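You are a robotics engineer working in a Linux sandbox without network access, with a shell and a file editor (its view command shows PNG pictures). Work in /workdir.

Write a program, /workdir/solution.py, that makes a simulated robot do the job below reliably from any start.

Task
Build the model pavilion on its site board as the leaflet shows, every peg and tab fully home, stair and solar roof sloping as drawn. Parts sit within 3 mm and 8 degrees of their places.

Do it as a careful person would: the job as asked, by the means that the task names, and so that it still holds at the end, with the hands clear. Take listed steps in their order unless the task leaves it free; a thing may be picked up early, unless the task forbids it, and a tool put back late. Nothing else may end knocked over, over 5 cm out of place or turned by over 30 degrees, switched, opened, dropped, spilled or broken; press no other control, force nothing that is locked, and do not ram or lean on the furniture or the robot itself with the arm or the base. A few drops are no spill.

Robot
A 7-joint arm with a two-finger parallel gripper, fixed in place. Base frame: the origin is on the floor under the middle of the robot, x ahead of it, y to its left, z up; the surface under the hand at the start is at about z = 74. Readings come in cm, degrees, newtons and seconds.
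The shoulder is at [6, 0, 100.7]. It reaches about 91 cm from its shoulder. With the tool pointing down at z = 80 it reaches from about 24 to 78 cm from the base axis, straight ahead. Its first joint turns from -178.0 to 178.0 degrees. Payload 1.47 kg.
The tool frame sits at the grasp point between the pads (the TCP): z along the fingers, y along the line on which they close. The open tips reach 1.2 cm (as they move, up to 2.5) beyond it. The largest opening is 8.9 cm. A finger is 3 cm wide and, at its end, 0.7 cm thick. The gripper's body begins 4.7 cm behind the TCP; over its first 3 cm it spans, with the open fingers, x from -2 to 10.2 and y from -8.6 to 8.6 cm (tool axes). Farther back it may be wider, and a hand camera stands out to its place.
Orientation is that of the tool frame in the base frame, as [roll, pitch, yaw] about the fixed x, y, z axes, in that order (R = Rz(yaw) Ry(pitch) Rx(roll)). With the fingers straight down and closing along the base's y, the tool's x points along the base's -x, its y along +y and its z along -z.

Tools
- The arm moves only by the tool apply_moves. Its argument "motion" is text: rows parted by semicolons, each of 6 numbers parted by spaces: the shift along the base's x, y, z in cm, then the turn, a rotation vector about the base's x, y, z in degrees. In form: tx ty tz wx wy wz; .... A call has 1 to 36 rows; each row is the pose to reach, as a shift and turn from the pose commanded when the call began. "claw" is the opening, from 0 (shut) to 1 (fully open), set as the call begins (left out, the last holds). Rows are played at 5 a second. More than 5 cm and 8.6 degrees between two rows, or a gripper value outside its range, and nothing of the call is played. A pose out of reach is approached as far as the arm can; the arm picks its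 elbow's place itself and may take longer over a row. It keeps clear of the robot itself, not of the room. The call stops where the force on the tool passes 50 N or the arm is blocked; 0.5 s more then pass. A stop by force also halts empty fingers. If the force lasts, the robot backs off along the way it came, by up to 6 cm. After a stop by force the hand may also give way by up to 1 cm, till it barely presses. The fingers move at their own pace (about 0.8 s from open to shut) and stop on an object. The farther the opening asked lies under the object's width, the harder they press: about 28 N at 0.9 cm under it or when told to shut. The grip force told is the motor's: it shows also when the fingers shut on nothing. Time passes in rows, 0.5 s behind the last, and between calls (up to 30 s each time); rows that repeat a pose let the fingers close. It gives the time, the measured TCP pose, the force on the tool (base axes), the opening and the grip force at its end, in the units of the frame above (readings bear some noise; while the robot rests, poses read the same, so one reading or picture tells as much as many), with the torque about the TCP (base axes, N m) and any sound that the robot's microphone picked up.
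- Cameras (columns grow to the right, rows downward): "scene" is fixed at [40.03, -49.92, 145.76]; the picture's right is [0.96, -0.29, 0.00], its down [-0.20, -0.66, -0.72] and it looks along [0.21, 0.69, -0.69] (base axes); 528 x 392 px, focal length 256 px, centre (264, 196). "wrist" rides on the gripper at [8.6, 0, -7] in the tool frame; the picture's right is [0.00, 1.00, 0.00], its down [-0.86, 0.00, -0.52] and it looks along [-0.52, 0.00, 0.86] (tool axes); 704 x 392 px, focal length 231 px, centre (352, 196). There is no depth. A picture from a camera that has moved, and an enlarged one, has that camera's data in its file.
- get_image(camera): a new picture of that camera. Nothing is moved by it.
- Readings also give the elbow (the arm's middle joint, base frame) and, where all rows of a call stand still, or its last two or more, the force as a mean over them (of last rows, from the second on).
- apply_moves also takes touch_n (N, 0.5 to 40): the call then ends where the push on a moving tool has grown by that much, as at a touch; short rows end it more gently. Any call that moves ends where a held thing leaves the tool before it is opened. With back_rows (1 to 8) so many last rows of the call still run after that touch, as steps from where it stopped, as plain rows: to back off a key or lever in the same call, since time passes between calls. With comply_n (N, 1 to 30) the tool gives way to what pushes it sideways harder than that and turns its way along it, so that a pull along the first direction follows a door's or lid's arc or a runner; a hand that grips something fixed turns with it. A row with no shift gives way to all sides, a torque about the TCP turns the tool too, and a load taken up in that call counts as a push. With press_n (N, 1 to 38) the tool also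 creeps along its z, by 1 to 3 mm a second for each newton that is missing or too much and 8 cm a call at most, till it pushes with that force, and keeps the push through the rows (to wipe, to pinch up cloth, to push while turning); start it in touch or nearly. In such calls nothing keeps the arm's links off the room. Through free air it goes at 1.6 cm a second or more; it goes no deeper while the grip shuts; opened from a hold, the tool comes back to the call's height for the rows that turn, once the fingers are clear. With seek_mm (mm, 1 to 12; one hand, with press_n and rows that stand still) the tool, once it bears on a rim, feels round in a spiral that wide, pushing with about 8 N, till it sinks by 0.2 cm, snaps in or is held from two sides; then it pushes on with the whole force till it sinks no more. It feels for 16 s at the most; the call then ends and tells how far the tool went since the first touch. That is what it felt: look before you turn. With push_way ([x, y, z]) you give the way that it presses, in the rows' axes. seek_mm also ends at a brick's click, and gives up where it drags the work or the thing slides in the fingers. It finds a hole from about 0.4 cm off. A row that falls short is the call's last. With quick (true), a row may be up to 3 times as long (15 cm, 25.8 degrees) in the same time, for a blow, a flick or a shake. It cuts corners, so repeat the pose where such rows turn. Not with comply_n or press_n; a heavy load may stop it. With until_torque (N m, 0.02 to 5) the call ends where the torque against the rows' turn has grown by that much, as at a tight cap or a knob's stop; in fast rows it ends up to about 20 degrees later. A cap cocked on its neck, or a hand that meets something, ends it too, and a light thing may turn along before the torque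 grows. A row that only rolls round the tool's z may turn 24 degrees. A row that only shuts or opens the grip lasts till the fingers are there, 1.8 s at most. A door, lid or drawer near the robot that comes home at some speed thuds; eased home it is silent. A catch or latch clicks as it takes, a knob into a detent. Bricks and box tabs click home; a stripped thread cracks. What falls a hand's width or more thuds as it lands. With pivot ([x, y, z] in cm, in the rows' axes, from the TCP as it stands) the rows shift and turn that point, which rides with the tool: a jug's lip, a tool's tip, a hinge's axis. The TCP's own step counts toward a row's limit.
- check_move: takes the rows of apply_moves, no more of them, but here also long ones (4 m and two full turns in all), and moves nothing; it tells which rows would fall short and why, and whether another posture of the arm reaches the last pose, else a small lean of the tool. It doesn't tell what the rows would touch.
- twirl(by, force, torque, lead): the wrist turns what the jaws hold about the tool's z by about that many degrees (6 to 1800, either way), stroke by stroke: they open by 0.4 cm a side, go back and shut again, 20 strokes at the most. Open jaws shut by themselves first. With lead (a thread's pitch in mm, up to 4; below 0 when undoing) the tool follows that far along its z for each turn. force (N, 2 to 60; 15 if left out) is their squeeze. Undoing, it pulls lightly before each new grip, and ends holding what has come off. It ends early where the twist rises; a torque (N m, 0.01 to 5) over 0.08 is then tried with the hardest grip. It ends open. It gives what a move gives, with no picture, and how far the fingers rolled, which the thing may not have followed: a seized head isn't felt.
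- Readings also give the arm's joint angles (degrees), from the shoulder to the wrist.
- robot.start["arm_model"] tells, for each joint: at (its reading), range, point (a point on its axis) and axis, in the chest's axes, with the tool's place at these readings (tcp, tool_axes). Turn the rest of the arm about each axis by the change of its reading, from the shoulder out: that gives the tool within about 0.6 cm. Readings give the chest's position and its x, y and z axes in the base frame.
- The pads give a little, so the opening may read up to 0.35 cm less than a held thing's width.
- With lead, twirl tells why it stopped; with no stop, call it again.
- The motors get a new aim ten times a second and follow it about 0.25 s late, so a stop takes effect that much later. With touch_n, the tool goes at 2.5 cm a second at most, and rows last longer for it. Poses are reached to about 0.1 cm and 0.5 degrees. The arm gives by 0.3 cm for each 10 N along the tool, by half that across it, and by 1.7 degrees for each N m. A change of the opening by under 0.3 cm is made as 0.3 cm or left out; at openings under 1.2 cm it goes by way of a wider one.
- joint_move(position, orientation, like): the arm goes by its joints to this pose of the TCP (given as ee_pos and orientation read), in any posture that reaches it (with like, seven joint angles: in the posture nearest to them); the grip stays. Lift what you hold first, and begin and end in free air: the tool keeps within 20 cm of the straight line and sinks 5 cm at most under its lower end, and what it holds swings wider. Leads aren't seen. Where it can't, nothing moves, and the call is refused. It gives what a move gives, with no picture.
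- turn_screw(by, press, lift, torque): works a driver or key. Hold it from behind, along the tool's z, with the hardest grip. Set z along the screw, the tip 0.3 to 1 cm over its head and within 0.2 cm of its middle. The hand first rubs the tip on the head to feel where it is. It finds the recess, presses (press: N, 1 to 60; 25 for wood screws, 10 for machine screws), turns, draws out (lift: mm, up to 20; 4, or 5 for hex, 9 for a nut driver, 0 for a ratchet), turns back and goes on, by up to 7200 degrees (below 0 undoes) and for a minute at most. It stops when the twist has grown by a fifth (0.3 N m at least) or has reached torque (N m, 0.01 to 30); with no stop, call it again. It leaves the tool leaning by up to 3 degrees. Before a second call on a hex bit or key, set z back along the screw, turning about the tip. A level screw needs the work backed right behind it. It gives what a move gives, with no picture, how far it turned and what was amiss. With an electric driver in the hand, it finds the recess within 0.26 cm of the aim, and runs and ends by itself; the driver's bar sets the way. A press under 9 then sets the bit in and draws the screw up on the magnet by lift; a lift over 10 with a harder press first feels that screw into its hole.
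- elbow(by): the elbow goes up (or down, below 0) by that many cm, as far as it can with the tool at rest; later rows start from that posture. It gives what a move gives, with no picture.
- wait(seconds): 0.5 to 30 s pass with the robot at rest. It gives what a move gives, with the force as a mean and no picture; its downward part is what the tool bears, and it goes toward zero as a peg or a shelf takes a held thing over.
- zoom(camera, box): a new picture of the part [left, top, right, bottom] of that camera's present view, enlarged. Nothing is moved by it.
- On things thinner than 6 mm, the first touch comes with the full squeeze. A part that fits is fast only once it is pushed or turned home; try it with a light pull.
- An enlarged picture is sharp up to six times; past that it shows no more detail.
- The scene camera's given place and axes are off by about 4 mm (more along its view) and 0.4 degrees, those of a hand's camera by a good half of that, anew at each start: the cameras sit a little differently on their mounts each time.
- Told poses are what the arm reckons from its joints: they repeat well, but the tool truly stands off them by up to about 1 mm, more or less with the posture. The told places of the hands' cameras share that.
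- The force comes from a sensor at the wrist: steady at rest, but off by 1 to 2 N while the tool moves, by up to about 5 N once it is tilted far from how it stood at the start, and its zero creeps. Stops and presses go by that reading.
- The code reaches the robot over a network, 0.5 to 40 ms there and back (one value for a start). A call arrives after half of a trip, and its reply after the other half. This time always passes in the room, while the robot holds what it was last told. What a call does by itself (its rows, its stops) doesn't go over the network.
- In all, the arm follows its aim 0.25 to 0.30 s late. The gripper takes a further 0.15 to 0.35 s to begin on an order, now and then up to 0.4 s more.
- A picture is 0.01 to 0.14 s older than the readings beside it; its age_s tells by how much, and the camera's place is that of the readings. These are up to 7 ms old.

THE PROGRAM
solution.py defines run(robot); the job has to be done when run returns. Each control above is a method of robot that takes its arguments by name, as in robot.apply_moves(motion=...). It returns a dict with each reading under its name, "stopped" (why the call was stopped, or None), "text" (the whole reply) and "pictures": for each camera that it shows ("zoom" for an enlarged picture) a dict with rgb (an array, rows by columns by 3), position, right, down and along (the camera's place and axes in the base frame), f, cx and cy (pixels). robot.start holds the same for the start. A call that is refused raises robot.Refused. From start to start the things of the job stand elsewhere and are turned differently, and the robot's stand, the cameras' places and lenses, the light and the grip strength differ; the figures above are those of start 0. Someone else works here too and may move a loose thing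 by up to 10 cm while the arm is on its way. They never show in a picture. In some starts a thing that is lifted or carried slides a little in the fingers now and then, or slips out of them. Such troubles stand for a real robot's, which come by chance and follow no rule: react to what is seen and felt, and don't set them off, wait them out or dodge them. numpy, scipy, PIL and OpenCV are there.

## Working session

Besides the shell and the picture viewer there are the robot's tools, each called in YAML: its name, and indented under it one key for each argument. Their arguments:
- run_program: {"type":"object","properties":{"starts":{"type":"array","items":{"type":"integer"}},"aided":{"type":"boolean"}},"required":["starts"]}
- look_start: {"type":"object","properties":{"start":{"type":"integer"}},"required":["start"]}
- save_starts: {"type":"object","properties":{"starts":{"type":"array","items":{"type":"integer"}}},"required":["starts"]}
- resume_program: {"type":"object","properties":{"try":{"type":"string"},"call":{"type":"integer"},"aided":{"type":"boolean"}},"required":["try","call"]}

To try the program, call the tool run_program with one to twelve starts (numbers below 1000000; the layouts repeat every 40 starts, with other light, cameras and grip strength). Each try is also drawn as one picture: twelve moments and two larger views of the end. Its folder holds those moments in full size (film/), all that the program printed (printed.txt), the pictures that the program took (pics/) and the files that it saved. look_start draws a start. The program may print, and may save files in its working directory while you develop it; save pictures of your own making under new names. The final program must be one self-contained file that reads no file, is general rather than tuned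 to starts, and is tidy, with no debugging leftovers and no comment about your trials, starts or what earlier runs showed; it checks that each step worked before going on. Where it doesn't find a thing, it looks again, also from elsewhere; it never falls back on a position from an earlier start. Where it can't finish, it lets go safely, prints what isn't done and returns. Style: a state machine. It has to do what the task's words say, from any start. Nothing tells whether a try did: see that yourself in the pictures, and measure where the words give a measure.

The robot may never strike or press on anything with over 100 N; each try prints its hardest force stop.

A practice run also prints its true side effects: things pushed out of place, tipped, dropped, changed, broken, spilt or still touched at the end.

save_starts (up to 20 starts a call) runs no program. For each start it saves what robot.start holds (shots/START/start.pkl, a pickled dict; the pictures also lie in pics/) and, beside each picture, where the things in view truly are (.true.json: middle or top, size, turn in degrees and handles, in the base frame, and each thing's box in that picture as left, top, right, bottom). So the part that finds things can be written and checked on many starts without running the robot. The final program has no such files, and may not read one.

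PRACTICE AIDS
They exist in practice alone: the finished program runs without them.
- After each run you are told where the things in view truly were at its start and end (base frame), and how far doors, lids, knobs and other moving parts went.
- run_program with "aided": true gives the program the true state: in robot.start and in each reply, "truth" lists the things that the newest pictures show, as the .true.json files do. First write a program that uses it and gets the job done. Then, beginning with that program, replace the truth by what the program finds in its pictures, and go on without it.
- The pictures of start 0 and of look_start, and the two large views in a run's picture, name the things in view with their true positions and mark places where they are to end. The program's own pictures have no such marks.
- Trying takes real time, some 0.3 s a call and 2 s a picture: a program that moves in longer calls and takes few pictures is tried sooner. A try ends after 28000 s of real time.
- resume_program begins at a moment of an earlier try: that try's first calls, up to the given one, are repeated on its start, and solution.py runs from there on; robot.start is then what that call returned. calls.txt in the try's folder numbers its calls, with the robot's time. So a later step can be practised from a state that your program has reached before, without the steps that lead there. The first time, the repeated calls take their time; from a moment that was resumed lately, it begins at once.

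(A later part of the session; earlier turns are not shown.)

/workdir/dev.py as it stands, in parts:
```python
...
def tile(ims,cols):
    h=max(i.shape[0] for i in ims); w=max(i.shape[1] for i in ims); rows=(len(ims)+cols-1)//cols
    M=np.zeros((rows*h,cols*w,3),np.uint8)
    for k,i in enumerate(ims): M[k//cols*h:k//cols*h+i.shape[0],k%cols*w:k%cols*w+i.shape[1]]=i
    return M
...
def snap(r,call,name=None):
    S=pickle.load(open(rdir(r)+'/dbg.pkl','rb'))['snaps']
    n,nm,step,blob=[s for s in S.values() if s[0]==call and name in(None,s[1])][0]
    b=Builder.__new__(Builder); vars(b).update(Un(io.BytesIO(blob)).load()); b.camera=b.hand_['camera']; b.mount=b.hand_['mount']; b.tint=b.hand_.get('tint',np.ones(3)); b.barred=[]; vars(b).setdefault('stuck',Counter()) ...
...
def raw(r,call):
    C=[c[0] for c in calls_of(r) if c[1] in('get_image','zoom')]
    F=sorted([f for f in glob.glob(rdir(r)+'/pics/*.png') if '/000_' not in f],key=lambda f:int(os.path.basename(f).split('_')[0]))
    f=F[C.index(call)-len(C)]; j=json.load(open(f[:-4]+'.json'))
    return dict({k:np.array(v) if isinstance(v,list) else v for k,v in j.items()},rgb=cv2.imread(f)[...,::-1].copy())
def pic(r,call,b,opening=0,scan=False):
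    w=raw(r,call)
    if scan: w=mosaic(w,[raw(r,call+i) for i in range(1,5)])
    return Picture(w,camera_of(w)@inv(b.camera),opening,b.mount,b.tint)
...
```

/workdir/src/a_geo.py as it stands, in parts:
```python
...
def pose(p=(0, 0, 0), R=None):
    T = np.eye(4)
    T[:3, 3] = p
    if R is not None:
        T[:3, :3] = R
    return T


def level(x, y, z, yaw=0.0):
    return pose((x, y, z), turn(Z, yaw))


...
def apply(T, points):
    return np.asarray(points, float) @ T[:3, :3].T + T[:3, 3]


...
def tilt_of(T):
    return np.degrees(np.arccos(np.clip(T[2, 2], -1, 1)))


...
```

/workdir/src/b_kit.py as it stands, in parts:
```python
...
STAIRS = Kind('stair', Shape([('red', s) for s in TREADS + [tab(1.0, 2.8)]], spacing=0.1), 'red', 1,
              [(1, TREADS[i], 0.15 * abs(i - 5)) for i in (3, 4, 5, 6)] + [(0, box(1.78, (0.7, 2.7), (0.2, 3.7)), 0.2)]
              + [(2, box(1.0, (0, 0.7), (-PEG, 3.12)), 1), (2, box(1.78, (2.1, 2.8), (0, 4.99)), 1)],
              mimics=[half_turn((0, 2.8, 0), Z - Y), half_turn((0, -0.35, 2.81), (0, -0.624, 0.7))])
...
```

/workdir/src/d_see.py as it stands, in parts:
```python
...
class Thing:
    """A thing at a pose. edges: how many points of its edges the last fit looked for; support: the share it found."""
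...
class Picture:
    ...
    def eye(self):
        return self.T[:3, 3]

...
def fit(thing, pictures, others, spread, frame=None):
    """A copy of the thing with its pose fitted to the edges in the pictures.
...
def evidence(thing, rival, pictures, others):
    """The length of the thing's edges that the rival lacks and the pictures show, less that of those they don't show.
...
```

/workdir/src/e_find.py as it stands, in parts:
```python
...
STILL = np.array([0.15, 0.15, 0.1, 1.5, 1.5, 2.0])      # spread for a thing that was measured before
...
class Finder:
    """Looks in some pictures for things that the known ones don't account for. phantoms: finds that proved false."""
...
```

```bash
cd /workdir && ls runs/043_start23 && cat runs/043_start23/printed.txt && tail -120 runs/043_start23/calls.txt | cut -c1-170
```

```text
calls.txt
film
film.png
pics
printed.txt
solution.py
Not done, as the stair would not go home: stair, pointed tree, round tree, round tree
343 474.0 s get_image
344 474.0 s zoom
345 475.3 s apply_moves
346 478.0 s apply_moves
347 478.7 s apply_moves
348 480.4 s apply_moves
349 481.7 s apply_moves
350 485.5 s apply_moves
351 487.2 s apply_moves
352 487.2 s get_image
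353 487.3 s zoom
354 488.6 s apply_moves
355 492.6 s apply_moves
356 493.7 s apply_moves
357 495.5 s apply_moves
358 495.5 s get_image
359 495.5 s zoom
360 500.1 s apply_moves
361 501.0 s apply_moves
362 501.0 s get_image
363 501.1 s zoom
364 502.6 s apply_moves
365 505.1 s apply_moves
366 505.9 s apply_moves
367 507.5 s apply_moves
368 508.9 s apply_moves
369 513.9 s apply_moves
370 515.6 s apply_moves
371 515.6 s get_image
372 515.6 s zoom
373 517.4 s apply_moves
374 521.0 s apply_moves
375 522.1 s apply_moves
376 523.8 s apply_moves
377 523.8 s get_image
378 523.9 s zoom
379 528.7 s apply_moves
380 529.7 s apply_moves
381 529.7 s get_image
382 529.7 s zoom
383 530.9 s apply_moves
384 533.5 s apply_moves
385 534.2 s apply_moves
386 535.3 s apply_moves
387 536.6 s apply_moves
388 544.4 s apply_moves
389 545.9 s apply_moves
390 545.9 s get_image
391 545.9 s zoom
392 547.3 s apply_moves
393 551.1 s apply_moves
394 552.2 s apply_moves
395 554.1 s apply_moves
396 554.1 s get_image
397 554.1 s zoom
398 588.3 s apply_moves
399 590.0 s apply_moves
400 590.0 s get_image
401 590.0 s zoom
402 626.4 s apply_moves
403 627.3 s apply_moves
404 627.3 s get_image
405 627.3 s zoom
406 663.6 s apply_moves
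407 664.6 s apply_moves
408 664.6 s get_image
409 664.6 s zoom
410 701.0 s apply_moves
411 701.9 s apply_moves
412 701.9 s get_image
413 701.9 s zoom
414 738.3 s apply_moves
415 739.2 s apply_moves
416 739.2 s get_image
417 739.2 s zoom
418 775.7 s apply_moves
419 776.7 s apply_moves
420 776.7 s get_image
421 776.7 s zoom
422 813.0 s apply_moves
423 814.0 s apply_moves
424 814.0 s get_image
425 814.0 s zoom
426 850.5 s apply_moves
427 851.4 s apply_moves
428 851.4 s get_image
429 851.5 s zoom
430 887.8 s apply_moves
431 888.7 s apply_moves
432 888.7 s get_image
433 888.8 s zoom
434 925.2 s apply_moves
435 926.2 s apply_moves
436 926.2 s get_image
437 926.2 s zoom
438 962.5 s apply_moves
439 963.5 s apply_moves
440 963.5 s get_image
441 963.5 s zoom
442 1000.0 s apply_moves
443 1001.0 s apply_moves
444 1001.0 s get_image
445 1001.0 s zoom
446 1037.3 s apply_moves
447 1038.3 s apply_moves
448 1038.3 s get_image
449 1038.3 s zoom
450 1074.6 s apply_moves
451 1075.6 s apply_moves
452 1075.6 s get_image
453 1075.6 s zoom
454 1111.9 s apply_moves
455 1112.9 s apply_moves
456 1112.9 s get_image
457 1112.9 s zoom
458 1149.4 s apply_moves
459 1150.3 s apply_moves
460 1150.3 s get_image
461 1150.4 s zoom
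462 1152.9 s apply_moves
```

View /workdir/runs/043_start23/film.png

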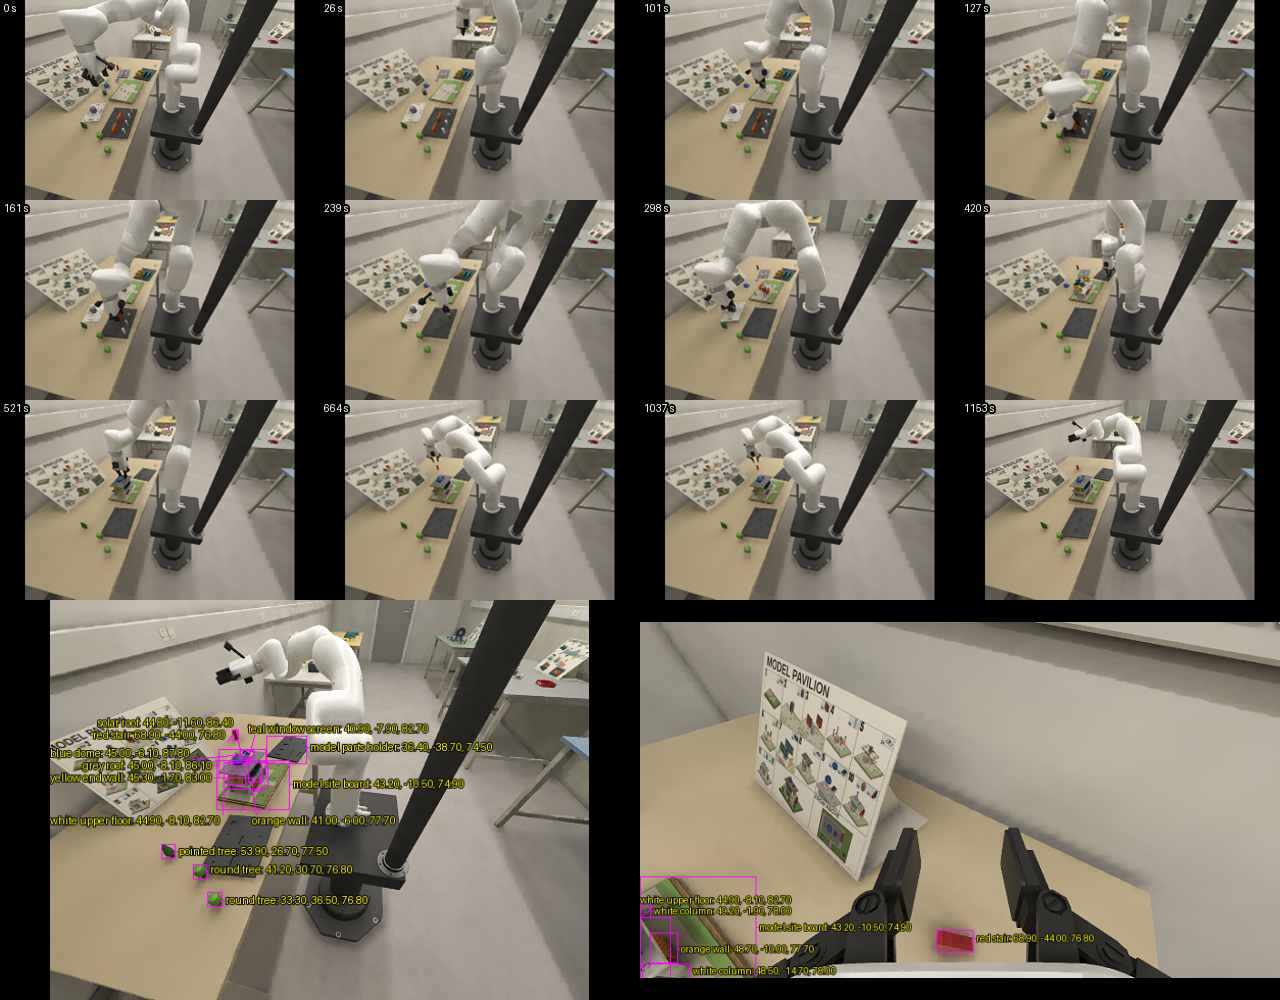

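```bash
cd /workdir && cat src/f_plan.py
```

```text
# ---------------------------------------------------------------- keeping clear
CORNERS = np.array(list(itertools.product((0, 1), repeat=3)))


class Room:
    """The things to keep clear of."""

    def __init__(self, ground, things):
        self.ground = ground
        self.points = np.vstack([apply(t.T, t.kind.shape.cloud) for t in things])
        solids = [(t.T, s) for t in things for s in t.kind.shape.solids if len(s.planes) < 30 and s.hull.volume > 8]
        self.planes = np.reshape([np.resize(s.planes, (30, 4)) @ inv(T) for T, s in solids], (-1, 30, 4))
        self.bounds = np.reshape([(apply(T, s.points).min(0), apply(T, s.points).max(0)) for T, s in solids], (-1, 2, 3))

    def nearness(self, points, limit):
        """The least distance of the points from the table and from the large solids, up to the limit."""
        near = (self.bounds[:, 0] < points.max(0) + limit).all(1) & (self.bounds[:, 1] > points.min(0) - limit).all(1)
        planes = self.planes[near]
        distances = (planes[..., :3] @ points.T + planes[..., 3:]).max(1)
        return min(distances.min(initial=limit), points[:, 2].min() - self.ground)

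    def gap(self, T, blocks, limit=2.0):
        """The least distance of boxes in the frame T from all things, up to the limit."""
        gap = self.nearness(apply(T, blocks[:, CORNERS, np.arange(3)].reshape(-1, 3)), limit)
        if gap < 0:
            return gap
        local = apply(inv(T), self.points)
        local = local[((local > blocks[:, 0].min(0) - limit) & (local < blocks[:, 1].max(0) + limit)).all(1)]
        outside = np.maximum(np.maximum(blocks[:, None, 0] - local, local - blocks[:, None, 1]), 0)
        return min(gap, np.sqrt((outside ** 2).sum(2).min(initial=limit ** 2)))

    def sweep(self, corners, by):
        """The least distance of all things from a body with these corners as it moves by that much, up to a cm."""
        corners = np.vstack([corners, corners + by])
        planes = ConvexHull(corners).equations
        near = self.points[((self.points > corners.min(0) - 1) & (self.points < corners.max(0) + 1)).all(1)]
        return (near @ planes[:, :3].T + planes[:, 3]).max(1).min(initial=self.nearness(corners, 1.0))

    def ways_out(self, corners):
        """The level shifts after which a body with these corners can rise past all things, the best first."""
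        def shaft(shift):
            return self.sweep(corners + shift + 0.6 * Z, 20 * Z)

        shifts = [0 * X]
        if shaft(0 * X) < 0.6:
            snug = min(self.sweep(corners, 0), 0.3) - 0.1
            tries = (length * turn(Z, a)[0] for length in (1.2, 2.5, 4.5) for a in range(0, 360, 30))
            shifts += [s for s in tries if self.sweep(corners, s) > snug]
        return sorted((s for s in shifts if shaft(s) > 0.05), key=lambda s: 0.08 * np.linalg.norm(s) - shaft(s))

    def screens(self, eye, point):
        """Whether a large solid stands between the eye and the point."""
        return self.nearness(np.linspace(eye, point, 32), 0.1) < 0

    def arm_gap(self, chain, q):
        """The same for the wrist and the forearm, taken as a string of balls."""
        T, joints, _ = chain.forward(q)
        balls = np.vstack([apply(T, [(0, 0, -20), (0, 0, -27)]), np.linspace(joints[5], joints[3], 6)])
        return self.nearness(balls, 12.0) - 7.0


def route(room, chain, start, goal, hand, load=None, lowest=6.5):
    """Poses from start to goal: up, round the robot over all that is in the way, and down. None if there is no way.

    load: the pose in the tool's frame and the boxes of what the hand carries.
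    """
    q0, q1 = chain.solve(start, limited=False), chain.solve(goal)
    if q0 is None or q1 is None:
        return None
    a, b = (np.array([np.linalg.norm((T[:3, 3] - chain.shoulder)[:2]), chain.bearing(T[:3, 3]), T[2, 3]]) for T in (start, goal))
    length = np.hypot(b[0] - a[0], np.radians(b[1] - a[1]) * max(a[0], b[0]))
    shares = np.linspace(0, 1, int(max(length / 2, np.abs(q1 - q0)[4:].max() / 6, 1)) + 2)
    postures = [q0 + s * (q1 - q0) for s in shares]
    turns = [start[:3, :3]] + [chain.forward(q)[0][:3, :3] for q in postures[1:-1]] + [goal[:3, :3]]
    bodies = [(np.eye(4), hand, 1.3)] + ([] if load is None else [(*load, 1.8)])

    def clear(T, far):
        low = min(apply(T @ H, blocks[:, CORNERS, np.arange(3)].reshape(-1, 3))[:, 2].min() for H, blocks, _ in bodies)
        return (low > room.ground + lowest or not far) and all(room.gap(T @ H, blocks) > gap for H, blocks, gap in bodies)

    for pull in (0, 6, 14, 24):
        path = []
        for s, R in zip(shares, turns):
            r, bearing, z = a + s * (b - a)
            r = max(r - pull * min(1, 3 * s, 3 * (1 - s)), min(r, 30))
            T = pose(np.r_[chain.shoulder[:2] + r * turn(Z, bearing)[:2, 0], z], R)
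            while T[2, 3] < room.ground + 45 and not clear(T, min(s, 1 - s) * length > 4):
                T = shifted(T, Z)
            path.append(T)
        heights = maximum_filter1d([T[2, 3] for T in path], 3)
        heights = np.minimum(np.maximum.accumulate(heights), np.maximum.accumulate(heights[::-1])[::-1])
        path = [shifted(T, Z * (z - T[2, 3])) for T, z in zip(path, heights)]
        solved = [chain.solve(T, q, limited=False) for T, q in zip(path[::2], postures[::2])]
        if heights.max() < max(a[2], b[2], room.ground + 28) + 1 and all(
                q is not None and room.arm_gap(chain, q) > 0.5 for q in solved):
            return path
    return None


# ---------------------------------------------------------------- grasps
HOVER = 6.5     # how far over a grasp the hand stops to look
LIFT = 1.1      # how far a part is raised before it moves sideways
STEEPEST = 77   # the tool's largest lean
AWKWARD = 13    # the cost of a transfer from which on other ways are weighed against it
BLIND = 4       # the cost of a hold in which the camera can't see the part


@dataclass(eq=False)
class Grasp:
    G: np.ndarray       # the tool's pose in the part's frame
    width: float
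    cost: float


@dataclass(eq=False)
class Hold:
    """A grasp on a part at some pose."""
    grasp: Grasp
    T: np.ndarray       # which of the part's like poses it is for
    play: float         # how much wider the fingers may open
    aside: np.ndarray   # the shift to where the part can go straight up or down
    blind: bool         # whether something stands between the camera and the part
    cost: float

    @property
    def tool(self):
        return self.T @ self.grasp.G


def withdrawn(tool, by):
    """The tool's pose drawn up by that much, along the pads where these slant."""
    return shifted(tool, by * unit(Z - tool[2, 1] * tool[:3, 1]))


def alike(tool, other):
    """Whether the fingers stand nearly the same in two poses of the tool."""
    d = inv(tool) @ other
    return min(abs(d[1, 1]), d[2, 2]) > 0.98 and np.linalg.norm(d[:3, 3]) < 0.8


def lean_cost(rise):
    """The cost of a tool whose direction has that upward part."""
    lean = np.degrees(np.arccos(np.clip(-rise, -1, 1)))
    return np.where(lean > STEEPEST, np.inf, (lean / 30) ** 2 + np.maximum(lean - 60, 0) / 4)


def like_poses(kind, T):
    """The poses that are the same as T; a round part that lies is rolled so that its y is level."""
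    if not kind.turns and abs(T[2, 2]) < 0.99:
        y = unit([-T[1, 2], T[0, 2], 0])
        T = pose(T[:3, 3], np.c_[np.cross(y, T[:3, 2]), y, T[:3, 2]])
    return T @ kind.symmetries


@lru_cache(None)
def grasps_of(kind):
    """Ways to take the kind between the pads, rated by the patch that they touch."""
    found = []
    for axis, corners, bias in kind.grips:
        low, high = corners.min(0), corners.max(0)
        width, centre = (high - low)[axis], (low + high) / 2
        grid = [[centre[i]] if i == axis else np.linspace(low[i], high[i], int((high - low)[i] / 0.1) + 1) for i in range(3)]
        face = np.array(list(itertools.product(*grid)))
        for side, angle in itertools.product((1, -1), range(0, 360, 15)):
            y = side * np.eye(3)[axis]
            z = turn(y, angle) @ (X if axis == 2 else -Z)
            R = np.c_[np.cross(y, z), y, z]
            local = (face - centre) @ R
            for aside, depth in itertools.product((0, -0.5, 0.5, -1, 1, -1.5, 1.5, -2.5, 2.5), (0.35, 0.5, 0.75, 1.0, 1.4, 1.9, 2.5)):
                under = local[np.abs(local[:, 0] - aside) < 1.45]
                if len(under) < 4:
                    continue
                tip = under[:, 2].min() + depth
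                patch = under[under[:, 2] < tip + 0.01]
                if len(patch) < 4 or depth > np.ptp(patch[:, 2]) + 0.6:
                    continue
                lever = np.linalg.norm((centre + R @ patch.mean(0))[:2])
                size = np.sqrt(patch.var(0).sum())
                cost = (bias + 0.3 / min(size, 1.0) + 0.4 / min(np.ptp(patch[:, 2]) + 0.1, 1.9) + 0.3 * lever
                        + 0.35 * abs(aside - patch[:, 0].mean()))
                found.append(Grasp(pose(centre + R @ (aside, 0, tip - tip_of(width)), R), width, cost))
    itself = Room(-np.inf, [Thing(kind, np.eye(4))])
    return [g for g in found if itself.gap(g.G, hand_blocks(g.width + 0.4, g.width + 1.3), 0.2) > 0.09]


class Planner:
    """Chooses grasps that suit both where a part is and where it is to go.

    lens: the camera's place on the tool; barred: the tool's poses in which a try has failed.
    """

    def __init__(self, chain, lens, room, barred):
        self.chain, self.lens, self.room, self.barred = chain, lens, room, barred
        self.postures, self.exits = {}, {}
        self.rated = {}     # for grasps at poses: the least cost that they may have, and the hold if it is known

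    def posture_cost(self, tool):
        """How awkward the pose is for the arm, at the work and over it."""
        key = (tool[:3].round(1) * [1, 1, 1, 0.1]).round(1).tobytes()
        if key not in self.postures:
            outward = unit((tool[:3, 3] - self.chain.shoulder) * [1, 1, 0])
            q, cost = None, 0.0
            for by in (-1.5 * outward, 1.5 * outward + 11 * Z):
                q = self.chain.solve(shifted(tool, by), q)
                if q is None or self.room.arm_gap(self.chain, q) < 1:
                    cost = np.inf
                    break
                cost += (0.25 * (q[6] / 120) ** 2 + max(abs(q[6]) - 150, 0) / 8 + max(45 - q[3], q[3] - 165, 0) / 20
                         + max(25 - q[5], 0) / 10 + max(abs(q[4]) - 60, 0) / 40)
            self.postures[key] = cost
        return self.postures[key]

    def ways_out(self, kind, T):
        if T.tobytes() not in self.exits:
            self.exits[T.tobytes()] = self.room.ways_out(apply(T, kind.shape.points) + LIFT * Z)
        return self.exits[T.tobytes()]

    def aside(self, kind, T, tool, width):
        """The first of the part's ways out that suits the hand too, or None."""
        return next((s for s in self.ways_out(kind, T)
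                     if all(self.room.gap(shifted(tool, s + up * Z), hand_blocks(width), 0.2) > 0.1 for up in (LIFT, 4, 8))), None)

    def hold(self, kind, T, grasp, budget=np.inf):
        """The best way to have the hand in that grasp on the part at T, or None."""
        least, best = self.rated.get((grasp, T.tobytes()), (0, None))
        if best or budget <= least:
            return best if budget > least else None
        likes = like_poses(kind, T)
        tools = likes @ grasp.G
        costs = lean_cost(tools[:, 2, 2]) + (tools[:, 2, 1] / 0.3) ** 2
        for like, tool, cost in sorted(zip(likes, tools, costs), key=lambda way: way[2]):
            if cost >= budget or self.room.gap(tool, hand_blocks(grasp.width)[:2], 0.2) < 0.1:
                continue
            cost += 4 * sum(alike(tool, T) for T in self.barred)
            foot = Thing(kind, like).middle
            foot[2] = apply(like, kind.shape.points)[:, 2].min() + 1.5
            blind = self.room.screens(apply(tool, self.lens) + 1.5 * Z, foot)
            cost += self.posture_cost(tool) + BLIND * blind
            for play in (1.3, 0.9, 0.6) if cost < budget else ():
                blocks = hand_blocks(grasp.width - 0.1, min(grasp.width + play, WIDEST))
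                tips, gap = self.room.gap(tool, blocks[:2]), self.room.gap(tool, blocks[2:], 1.2)
                for up in (0.7, 2, 3.5, 5, 7) if min(tips, gap) > 0.1 else ():
                    gap = min(gap, self.room.gap(withdrawn(tool, up), blocks, 1.2))
                total = cost + 1.3 - play + 1.5 * max(0.4 - tips, 0) + 2.5 * max(0.7 - gap, 0)
                aside = self.aside(kind, T, tool, grasp.width) if tips > 0.1 and gap > 0.15 and total < budget else None
                if aside is not None:
                    best, budget = Hold(grasp, like, play, aside, blind, total), total
                if gap > 0.7:
                    break
        self.rated[grasp, T.tobytes()] = budget, best
        return best

    def transfer(self, kind, source, target, budget=np.inf):
        """The best pair of holds with one grasp on the part at both poses, or None."""
        grasps = grasps_of(kind)
        ways = np.array([g.G[:3, 2] for g in grasps])
        least = np.array([g.cost for g in grasps])
        for T in (source, target):
            least += lean_cost((like_poses(kind, T)[:, 2, :3] @ ways.T).min(0))
        best = None
        for i in np.argsort(least) if self.ways_out(kind, source) else ():
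            if least[i] >= budget:
                break
            take = self.hold(kind, source, grasps[i], budget - grasps[i].cost)
            put = take and self.hold(kind, target, grasps[i], budget - grasps[i].cost - take.cost)
            if put:
                best, budget = (take, put), grasps[i].cost + take.cost + put.cost - 0.05
        return best

    def rests(self, kind, spot):
        """The poses in which the part may be left at the spot, each after how risky it is."""
        for R, tipping in kind.rests:
            period = 360 if abs(R[2, 2]) < 0.999 else 360 / kind.turns if kind.turns else 1
            for yaw in np.arange(0, period, 45) + self.chain.bearing(spot):
                yield 10 / tipping, kind.resting(turn(Z, yaw) @ R, *spot, self.room.ground)

    def cheapest(self, kind, source, goals):
        """The cost and the holds of the best transfer to one of the goals, which come with costs of their own."""
        best, goals = None, sorted(goals, key=lambda g: g[0])
        for allowance in (5, 10, np.inf) if goals else ():
            budget = goals[0][0] + allowance
            for cost, goal in goals:
                holds = self.transfer(kind, source, goal, budget - cost)
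                if holds:
                    best, budget = holds, cost + holds[0].grasp.cost + holds[0].cost + holds[1].cost
            if best:
                return budget, best
        return np.inf, None

    def detour(self, kind, source, seat, spot):
        """The first transfer of a way to the seat on which the part may be set down at the spot and taken anew."""
        goals, rests, slants = [(0.0, seat)], list(self.rests(kind, spot)), []
        if not self.transfer(kind, source, source):
            return None
        for _ in range(3):
            onward = [(risk + self.cheapest(kind, T, goals)[0], T) for risk, T in rests]
            rests = [rest for rest, (cost, _) in zip(rests, onward) if cost == np.inf]
            goals = [goal for goal in onward if goal[0] < np.inf]
            holds = self.cheapest(kind, source, goals + [(-2.0, seat)])[1]
            if holds:
                return holds
            goals = list({T[2, :3].round(2).tobytes(): (cost, T) for cost, T in sorted(goals, key=lambda g: -g[0])}.values())
            slants += [(cost, kind.tipped(T[:3, :3], source[:3, :3])) for cost, T in goals]
        goals = [(cost + 3 * up, kind.resting(turn(Z, yaw) @ R, *spot, self.room.ground + up))
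                 for cost, R in slants for yaw in range(0, 360, 45) for up in (0, 1, 2, 4)]
        return self.cheapest(kind, source, goals)[1]    # let go on a slant, it falls into its rest

    def haul(self, part, table):
        """Two poses between which the shut finger tips, pressed on the part's top, draw it into easier reach; or None."""
        corners = apply(part.T, part.kind.shape.points)
        low, high = corners[:, 2].min(), corners[:, 2].max()
        sides = ConvexHull(corners[:, :2]).equations
        near = self.room.points[np.abs(self.room.points[:, 2] - low - 4) < 3.6]
        plumb = np.linspace(np.r_[part.middle[:2], high], np.r_[part.middle[:2], low], 40)
        top = plumb[np.argmax(part.kind.shape.depth(apply(inv(part.T), plumb)) > 0)]

        def space(shift):
            return ((near - shift)[:, :2] @ sides[:, :2].T + sides[:, 2]).max(1).min(initial=3)

        def ease(shift):
            return space(shift) - 0.4 * max(np.linalg.norm((top + shift - self.chain.shoulder)[:2]) - 66, 0)

        def frees(shift):
            return self.transfer(part.kind, shifted(part.T, shift), shifted(part.T, shift), AWKWARD)

        shifts = [length * turn(Z, a)[0] for a in range(0, 360, 15) for length in (2, 4, 6, 9, 13)]
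        shifts = [s for s in shifts if table.inside(top + s) > 4
                  and all(space(by) > min(space(0), 0.3) - 0.1 for by in np.linspace(0, s, 8))]
        shifts.sort(key=lambda s: 0.1 * np.linalg.norm(s) - ease(s))
        for shift in itertools.chain(filter(frees, shifts), (s for s in shifts if ease(s) > ease(0) + 0.5)):
            for lean in (0, 25, 45):
                turns = [turn(Z, twist) @ turn(Y, -lean) @ DOWN for twist in range(0, 360, 30)]
                tools = [pose(top + 1.5 * np.sin(np.radians(lean)) * Z - tip_of(0) * R[:, 2], R) for R in turns]
                way = [*np.linspace(0, shift, 5), 2 * Z, 5 * Z, shift + 3 * Z]
                rated = [(self.posture_cost(T) + self.posture_cost(shifted(T, shift)), T) for T in tools
                         if all(self.room.gap(shifted(T, by), hand_blocks(0)) > 0.3 for by in way)]
                cost, tool = min(rated, key=lambda r: r[0], default=(np.inf, None))
                if cost < np.inf:
                    return tool, shifted(tool, shift)
        return None
```

```bash
cd /workdir && cat src/c_arm.py
```

```text
# ---------------------------------------------------------------- the arm
WIDEST = 8.88
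ROW_SHIFT, ROW_TURN, ROWS = 4.0, 7.5, 36
DOWN = np.diag([-1.0, 1.0, -1.0])


def tip_of(opening):
    """How far the finger tips stand beyond the grasp point."""
    return float(np.interp(opening, (0, 1.28, 2.68, 4.4, 6.68, 8.88), (2.45, 2.53, 2.5, 2.4, 1.95, 1.2)))


@lru_cache(4096)
def hand_blocks(narrow, wide=None):
    """Boxes in the tool's frame that hold the hand at all openings between the two; the pads come first."""
    wide = narrow if wide is None else wide
    inner, outer, far, near = narrow / 2, wide / 2, tip_of(narrow), tip_of(wide)
    finger = [(1.55, inner, outer + 0.7, near - 4, far), (0.9, inner + 0.7, outer + 1.35, near - 4, far - 0.8),
              (1.5, inner + 0.3, outer + 1.9, near - 5.8, far - 3.9),
              (0.7, inner + 1.5, max(outer + 4.3, 5.1), near - 9, far - 5)]
    blocks = [((-x, min(side * y0, side * y1), z0), (x, max(side * y0, side * y1), z1))
              for x, y0, y1, z0, z1 in finger for side in (1, -1)]
    blocks += [((-2.7, -5.2, -9), (2.7, 5.2, -4.6)), ((-3.9, -5.3, -19), (3.9, 5.3, -9)),
               ((7.3, -1.4, -9.8), (10.8, 1.4, -6.3)), ((3.5, -0.6, -12.5), (7.5, 0.6, -8.5)),
               ((-5.7, -2.5, -11.9), (-3, 2.5, -7.7))]
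    return np.array(blocks, float)


def between(T0, T1, shift=ROW_SHIFT, degrees=ROW_TURN):
    """Poses on the straight way from T0 to T1 in steps no longer than these."""
    d = offset(T1, T0)
    n = int(np.ceil(max(np.linalg.norm(d[:3]) / shift, np.degrees(np.linalg.norm(d[3:])) / degrees, 1e-6)))
    return [nudged(T0, d * (i + 1) / n) for i in range(n)]


class Chain:
    """The arm's joints. Postures are solved with the elbow up and the wrist bent down, clear of its dead point."""

    def __init__(self, start):
        model, chest = start['arm_model'], np.array(start['chest position'])
        self.zero = np.array(model['at'])
        self.limits = np.array(model['range']) + [3, -3]
        self.limits[5, 0] = 10
        self.points = np.array(model['point']) + chest
        self.axes = np.array([unit(a) for a in model['axis']])
        self.tool = pose(model['tcp'] + chest, np.array(model['tool_axes']).T)
        self.shoulder = self.points[0]

    def forward(self, q):
        """The tool's pose, and a point and the direction of each joint's axis."""
        R, t, points, axes = np.eye(3), np.zeros(3), [], []
        for point, axis, angle in zip(self.points, self.axes, np.radians(q - self.zero)):
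            points.append(R @ point + t)
            axes.append(R @ axis)
            R = R @ cv2.Rodrigues(axis * angle)[0]
            t = points[-1] - R @ point
        return pose(t, R) @ self.tool, np.array(points), np.array(axes)

    def bearing(self, p):
        return np.degrees(np.arctan2(p[1] - self.shoulder[1], p[0] - self.shoulder[0]))

    def solve(self, T, near=None, limited=True):
        """Joint angles that reach T, or None. limited: whether the last joint has to keep off its ends."""
        if near is None:
            bearing = self.bearing(apply(T, (0, 0, -15)))
            near = np.array([bearing, 10, 0, 110, 0, 70, 0.0])
            relative = self.forward(near)[0][:3, :3].T @ T[:3, :3]
            near[6] = yaw_of(relative)
        q = np.array(near, float)
        q[2] = 0
        for _ in range(40):
            now, points, axes = self.forward(q)
            error = offset(T, now) * [1, 1, 1, 20, 20, 20]
            if np.linalg.norm(error) < 0.03:
                q[6] = wrap(q[6])
                return None if limited and abs(q[6]) > self.limits[6, 1] - 4 else q
            J = np.vstack([np.cross(axes, now[:3, 3] - points).T, 20 * axes.T]) * [1, 1, 0, 1, 1, 1, 1]
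            step = np.degrees(J.T @ np.linalg.solve(J @ J.T + 0.5 * np.eye(6), error))
            q += step * min(1, 20 / np.abs(step).max())
            q[:6] = np.clip(q[:6], self.limits[:6, 0], self.limits[:6, 1])
        return None


class Slipped(Exception):
    """The part has left its place between the pads."""


class Arm:
    """The robot's controls, with poses as matrices.

    Rows count from the commanded pose, which the arm reaches only to the nearest step of about a millimetre.
    So that pose is tracked as the aim, and the readings only correct it by and by.
    """

    def __init__(self, robot):
        self.robot = robot
        self.chain = Chain(robot.start)
        self.reading = robot.start
        self.aim = self.T
        self.held = 0.0     # the width of what the fingers should hold

    @property
    def T(self):
        R = Rotation.from_euler('xyz', self.reading['orientation'], degrees=True).as_matrix()
        return pose(self.reading['ee_pos'], R)

    @property
    def q(self):
        return np.array(self.reading['joint angles'], float)

    @property
    def opening(self):
        return float(self.reading['width'])

    def note(self, reading, aim=None):
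        """Takes in a reply; aim: the pose that the call commanded, if it is known."""
        self.reading = reading
        d = np.full(6, np.inf) if aim is None or reading['stopped'] else offset(self.T, aim)
        self.aim = nudged(aim, 0.2 * d) if np.linalg.norm(d[:3]) < 0.25 and np.linalg.norm(d[3:]) < 0.02 else self.T
        if self.held and abs(self.opening - self.held) > 0.35:
            raise Slipped
        return reading['stopped']

    def rows(self, poses):
        shifts = [offset(T, self.aim) for T in poses]
        return '; '.join(' '.join(f'{v:.4f}' for v in np.r_[d[:3], np.degrees(d[3:])]) for d in shifts)

    def follow(self, poses, opening=None, **options):
        """Plays the poses as rows and returns why the arm stopped early, or None."""
        if opening is not None:
            options['claw'] = float(np.clip(opening / WIDEST, 0, 1))
        while poses:
            turned = np.cumsum([np.linalg.norm(offset(b, a)[3:]) for a, b in zip([self.aim] + poses, poses)])
            n = min(ROWS, int((turned < 2.9).sum()))
            if self.note(self.robot.apply_moves(motion=self.rows(poses[:n]), **options), poses[n - 1]):
                return self.reading['stopped']
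            if n < len(poses) and not self.at(poses[n - 1]):
                return 'out of reach'
            poses = poses[n:]
        return None

    def line(self, T, step=ROW_SHIFT, rest=0, **options):
        return self.follow(between(self.aim, T, step) + [T] * rest, **options)

    def rise(self, by, step=1.0):
        return self.line(shifted(self.aim, by * Z), step, rest=1)

    def grip(self, opening):
        return self.follow([self.aim], opening)

    def at(self, T):
        d = offset(self.T, T)
        return np.linalg.norm(d[:3]) < 0.6 and np.linalg.norm(d[3:]) < 0.05

    def raise_elbow(self):
        q = self.chain.solve(self.T, limited=False)
        sunk = 0 if q is None else self.chain.forward(q)[1][3, 2] - self.reading['elbow'][2]
        if sunk > 3:
            self.note(self.robot.elbow(by=float(sunk)), self.aim)

    def swing(self, T, q):
        """Goes by the joints to T in the posture q; False if the robot refuses."""
        angles = Rotation.from_matrix(T[:3, :3]).as_euler('xyz', degrees=True)
        try:
            self.note(self.robot.joint_move(position=T[:3, 3].tolist(), orientation=angles.tolist(), like=q.tolist()))
        except self.robot.Refused:
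            return False
        return True
```

```bash
cd /workdir && cat > tmp/t1.py <<'E'
from dev import *
r='043_start23'
ims=[]
for c in (400,401,404,405,408,409):
    w=raw(r,c); print(c,w['position'],w['along'],w['right']); ims.append(w['rgb'][...,::-1])
cv2.imwrite('tmp/a.png',tile(ims,2))
E
PYTHONPATH=$PYTHONPATH:. python3 tmp/t1.py
```

```text
400 [ 71.04 -47.68  93.97] [-0.137  0.246 -0.96 ] [-0.873 -0.487 -0.001]
401 [ 71.04 -47.68  93.97] [-0.137  0.246 -0.96 ] [-0.873 -0.487 -0.001]
404 [ 61.5  -44.46  95.02] [ 0.651  0.266 -0.711] [ 0.476 -0.872  0.111]
405 [ 61.5  -44.46  95.02] [ 0.651  0.266 -0.711] [ 0.476 -0.872  0.111]
408 [ 70.89 -47.75  93.89] [-0.132  0.248 -0.96 ] [-0.876 -0.483 -0.004]
409 [ 70.89 -47.75  93.89] [-0.132  0.248 -0.96 ] [-0.876 -0.483 -0.004]
```

View /workdir/tmp/a.png

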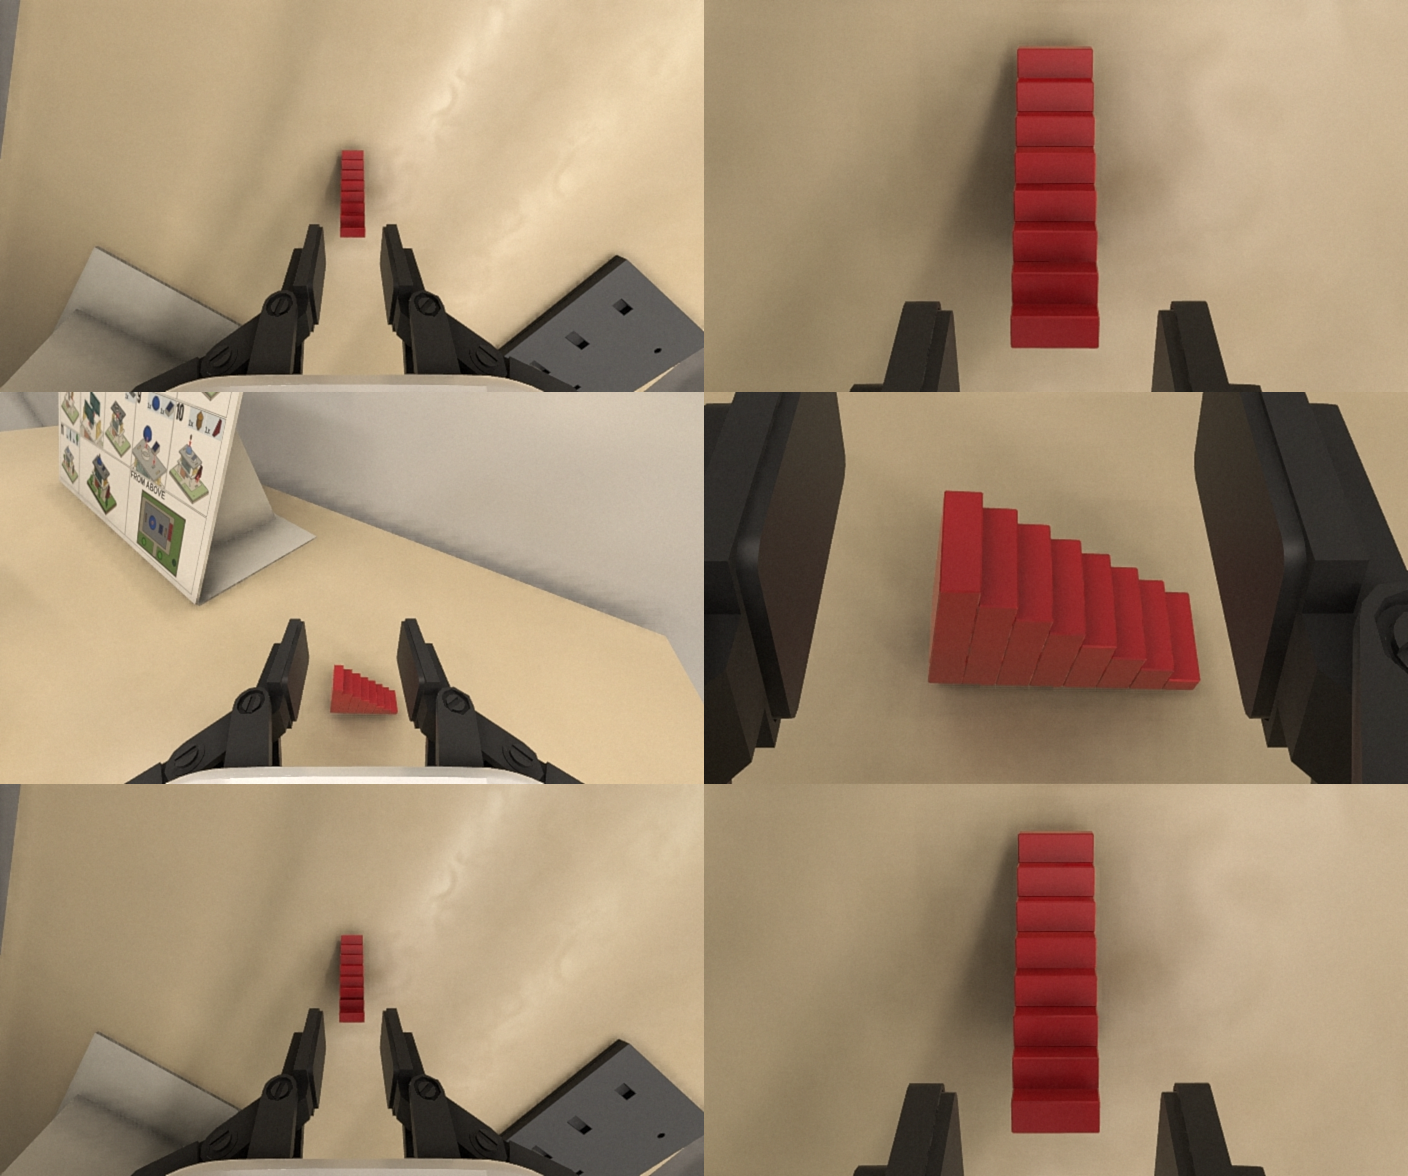

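```bash
cd /workdir && cat > tmp/t2.py <<'E'
from dev import *
r='043_start23'
b=snap('042_start85',85,'take_stock'); b.mount=np.eye(4); b.tint=np.ones(3)
tb=b.scene.table; tb.outline=np.array([[0,-90],[100,-90],[100,90],[0,90]],np.float32); tb.z=74.0
T=level(68.9,-44.0,76.8,29)@pose(-STAIRS.shape.middle)
A=[pic(r,c,b,3.1) for c in (400,401)]; B=[pic(r,c,b,6.9) for c in (404,405)]
for name,P in (('A',A),('B',B),('AB',A+B)):
    F=Finder(P,tb,[])
    t=fit(Thing(STAIRS,T),P,[],STILL*2); t=fit(t,P,[],STILL)
    print(name,'true sup %.2f'%t.support,t.middle,'tilt %.1f'%tilt_of(t.T))
    for i,M in enumerate(STAIRS.lookalikes):
        m=Thing(STAIRS,t.T@M); low=apply(m.T,STAIRS.shape.points)[:,2].min()
        m=fit(m,P,[],STILL)
        print('   mimic',i,'low %.2f sup %.2f tilt %.0f'%(low,m.support,tilt_of(m.T)),'lead %.1f (%.1f, %.1f)'%(evidence(m,t,P,[])-evidence(t,m,P,[]),evidence(m,t,P,[]),evidence(t,m,P,[])))
E
PYTHONPATH=$PYTHONPATH:. python3 tmp/t2.py
```

```text
A true sup 1.00 [ 68.786 -43.731  76.572] tilt 1.2
   mimic 0 low 74.30 sup 0.79 tilt 89 lead -7.2 (8.0, 15.2)
   mimic 1 low 73.75 sup 0.89 tilt 84 lead 2.5 (2.5, 0.0)
B true sup 0.89 [ 69.072 -44.059  76.35 ] tilt 0.3
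   mimic 0 low 74.12 sup 0.50 tilt 90 lead -24.0 (-8.2, 15.8)
   mimic 1 low 73.48 sup 0.71 tilt 83 lead -13.5 (-6.1, 7.4)
AB true sup 0.75 [ 68.989 -44.079  76.56 ] tilt 0.4
   mimic 0 low 74.33 sup 0.56 tilt 88 lead -7.6 (7.6, 15.2)
   mimic 1 low 73.70 sup 0.64 tilt 83 lead -11.0 (-5.1, 5.9)
```

```bash
cd /workdir && grep -H "flipped" runs/0[2-4]*/log.txt | awk '{print $3, $5,$6}' | sort | uniq -c | sort -rn | head -30; grep -H "flipped" runs/0[2-4]*/log.txt | grep stair | cut -c6-120 | tail -40
```

```text
      4 flipped[confirm] roof tilt
      3 flipped[confirm] solar roof
      2 flipped[confirm] upper floor
      2 flipped[confirm] orange wall
      2 flipped[confirm] lift core
      1 flipped[review_built] orange wall
      1 flipped[check] orange wall
```

```bash
cd /workdir && for r in 20 21 22; do echo == $r; awk '{t=$2; if (t-p>25) printf "%s:%s(%.0f) ", $1,$4,t-p; p=t}' runs/043_start$r/calls.txt; echo; grep -c joint_move runs/043_start$r/calls.txt; grep -v -E "s (apply_moves|get_image|zoom|joint_move)$" runs/043_start$r/calls.txt | head; done
```

```text
== 20
85:apply_moves(34) 
7
== 21
86:apply_moves(32) 129:apply_moves(32) 
12
659 943.2 s elbow
== 22
86:apply_moves(35) 459:apply_moves(34) 
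7
```

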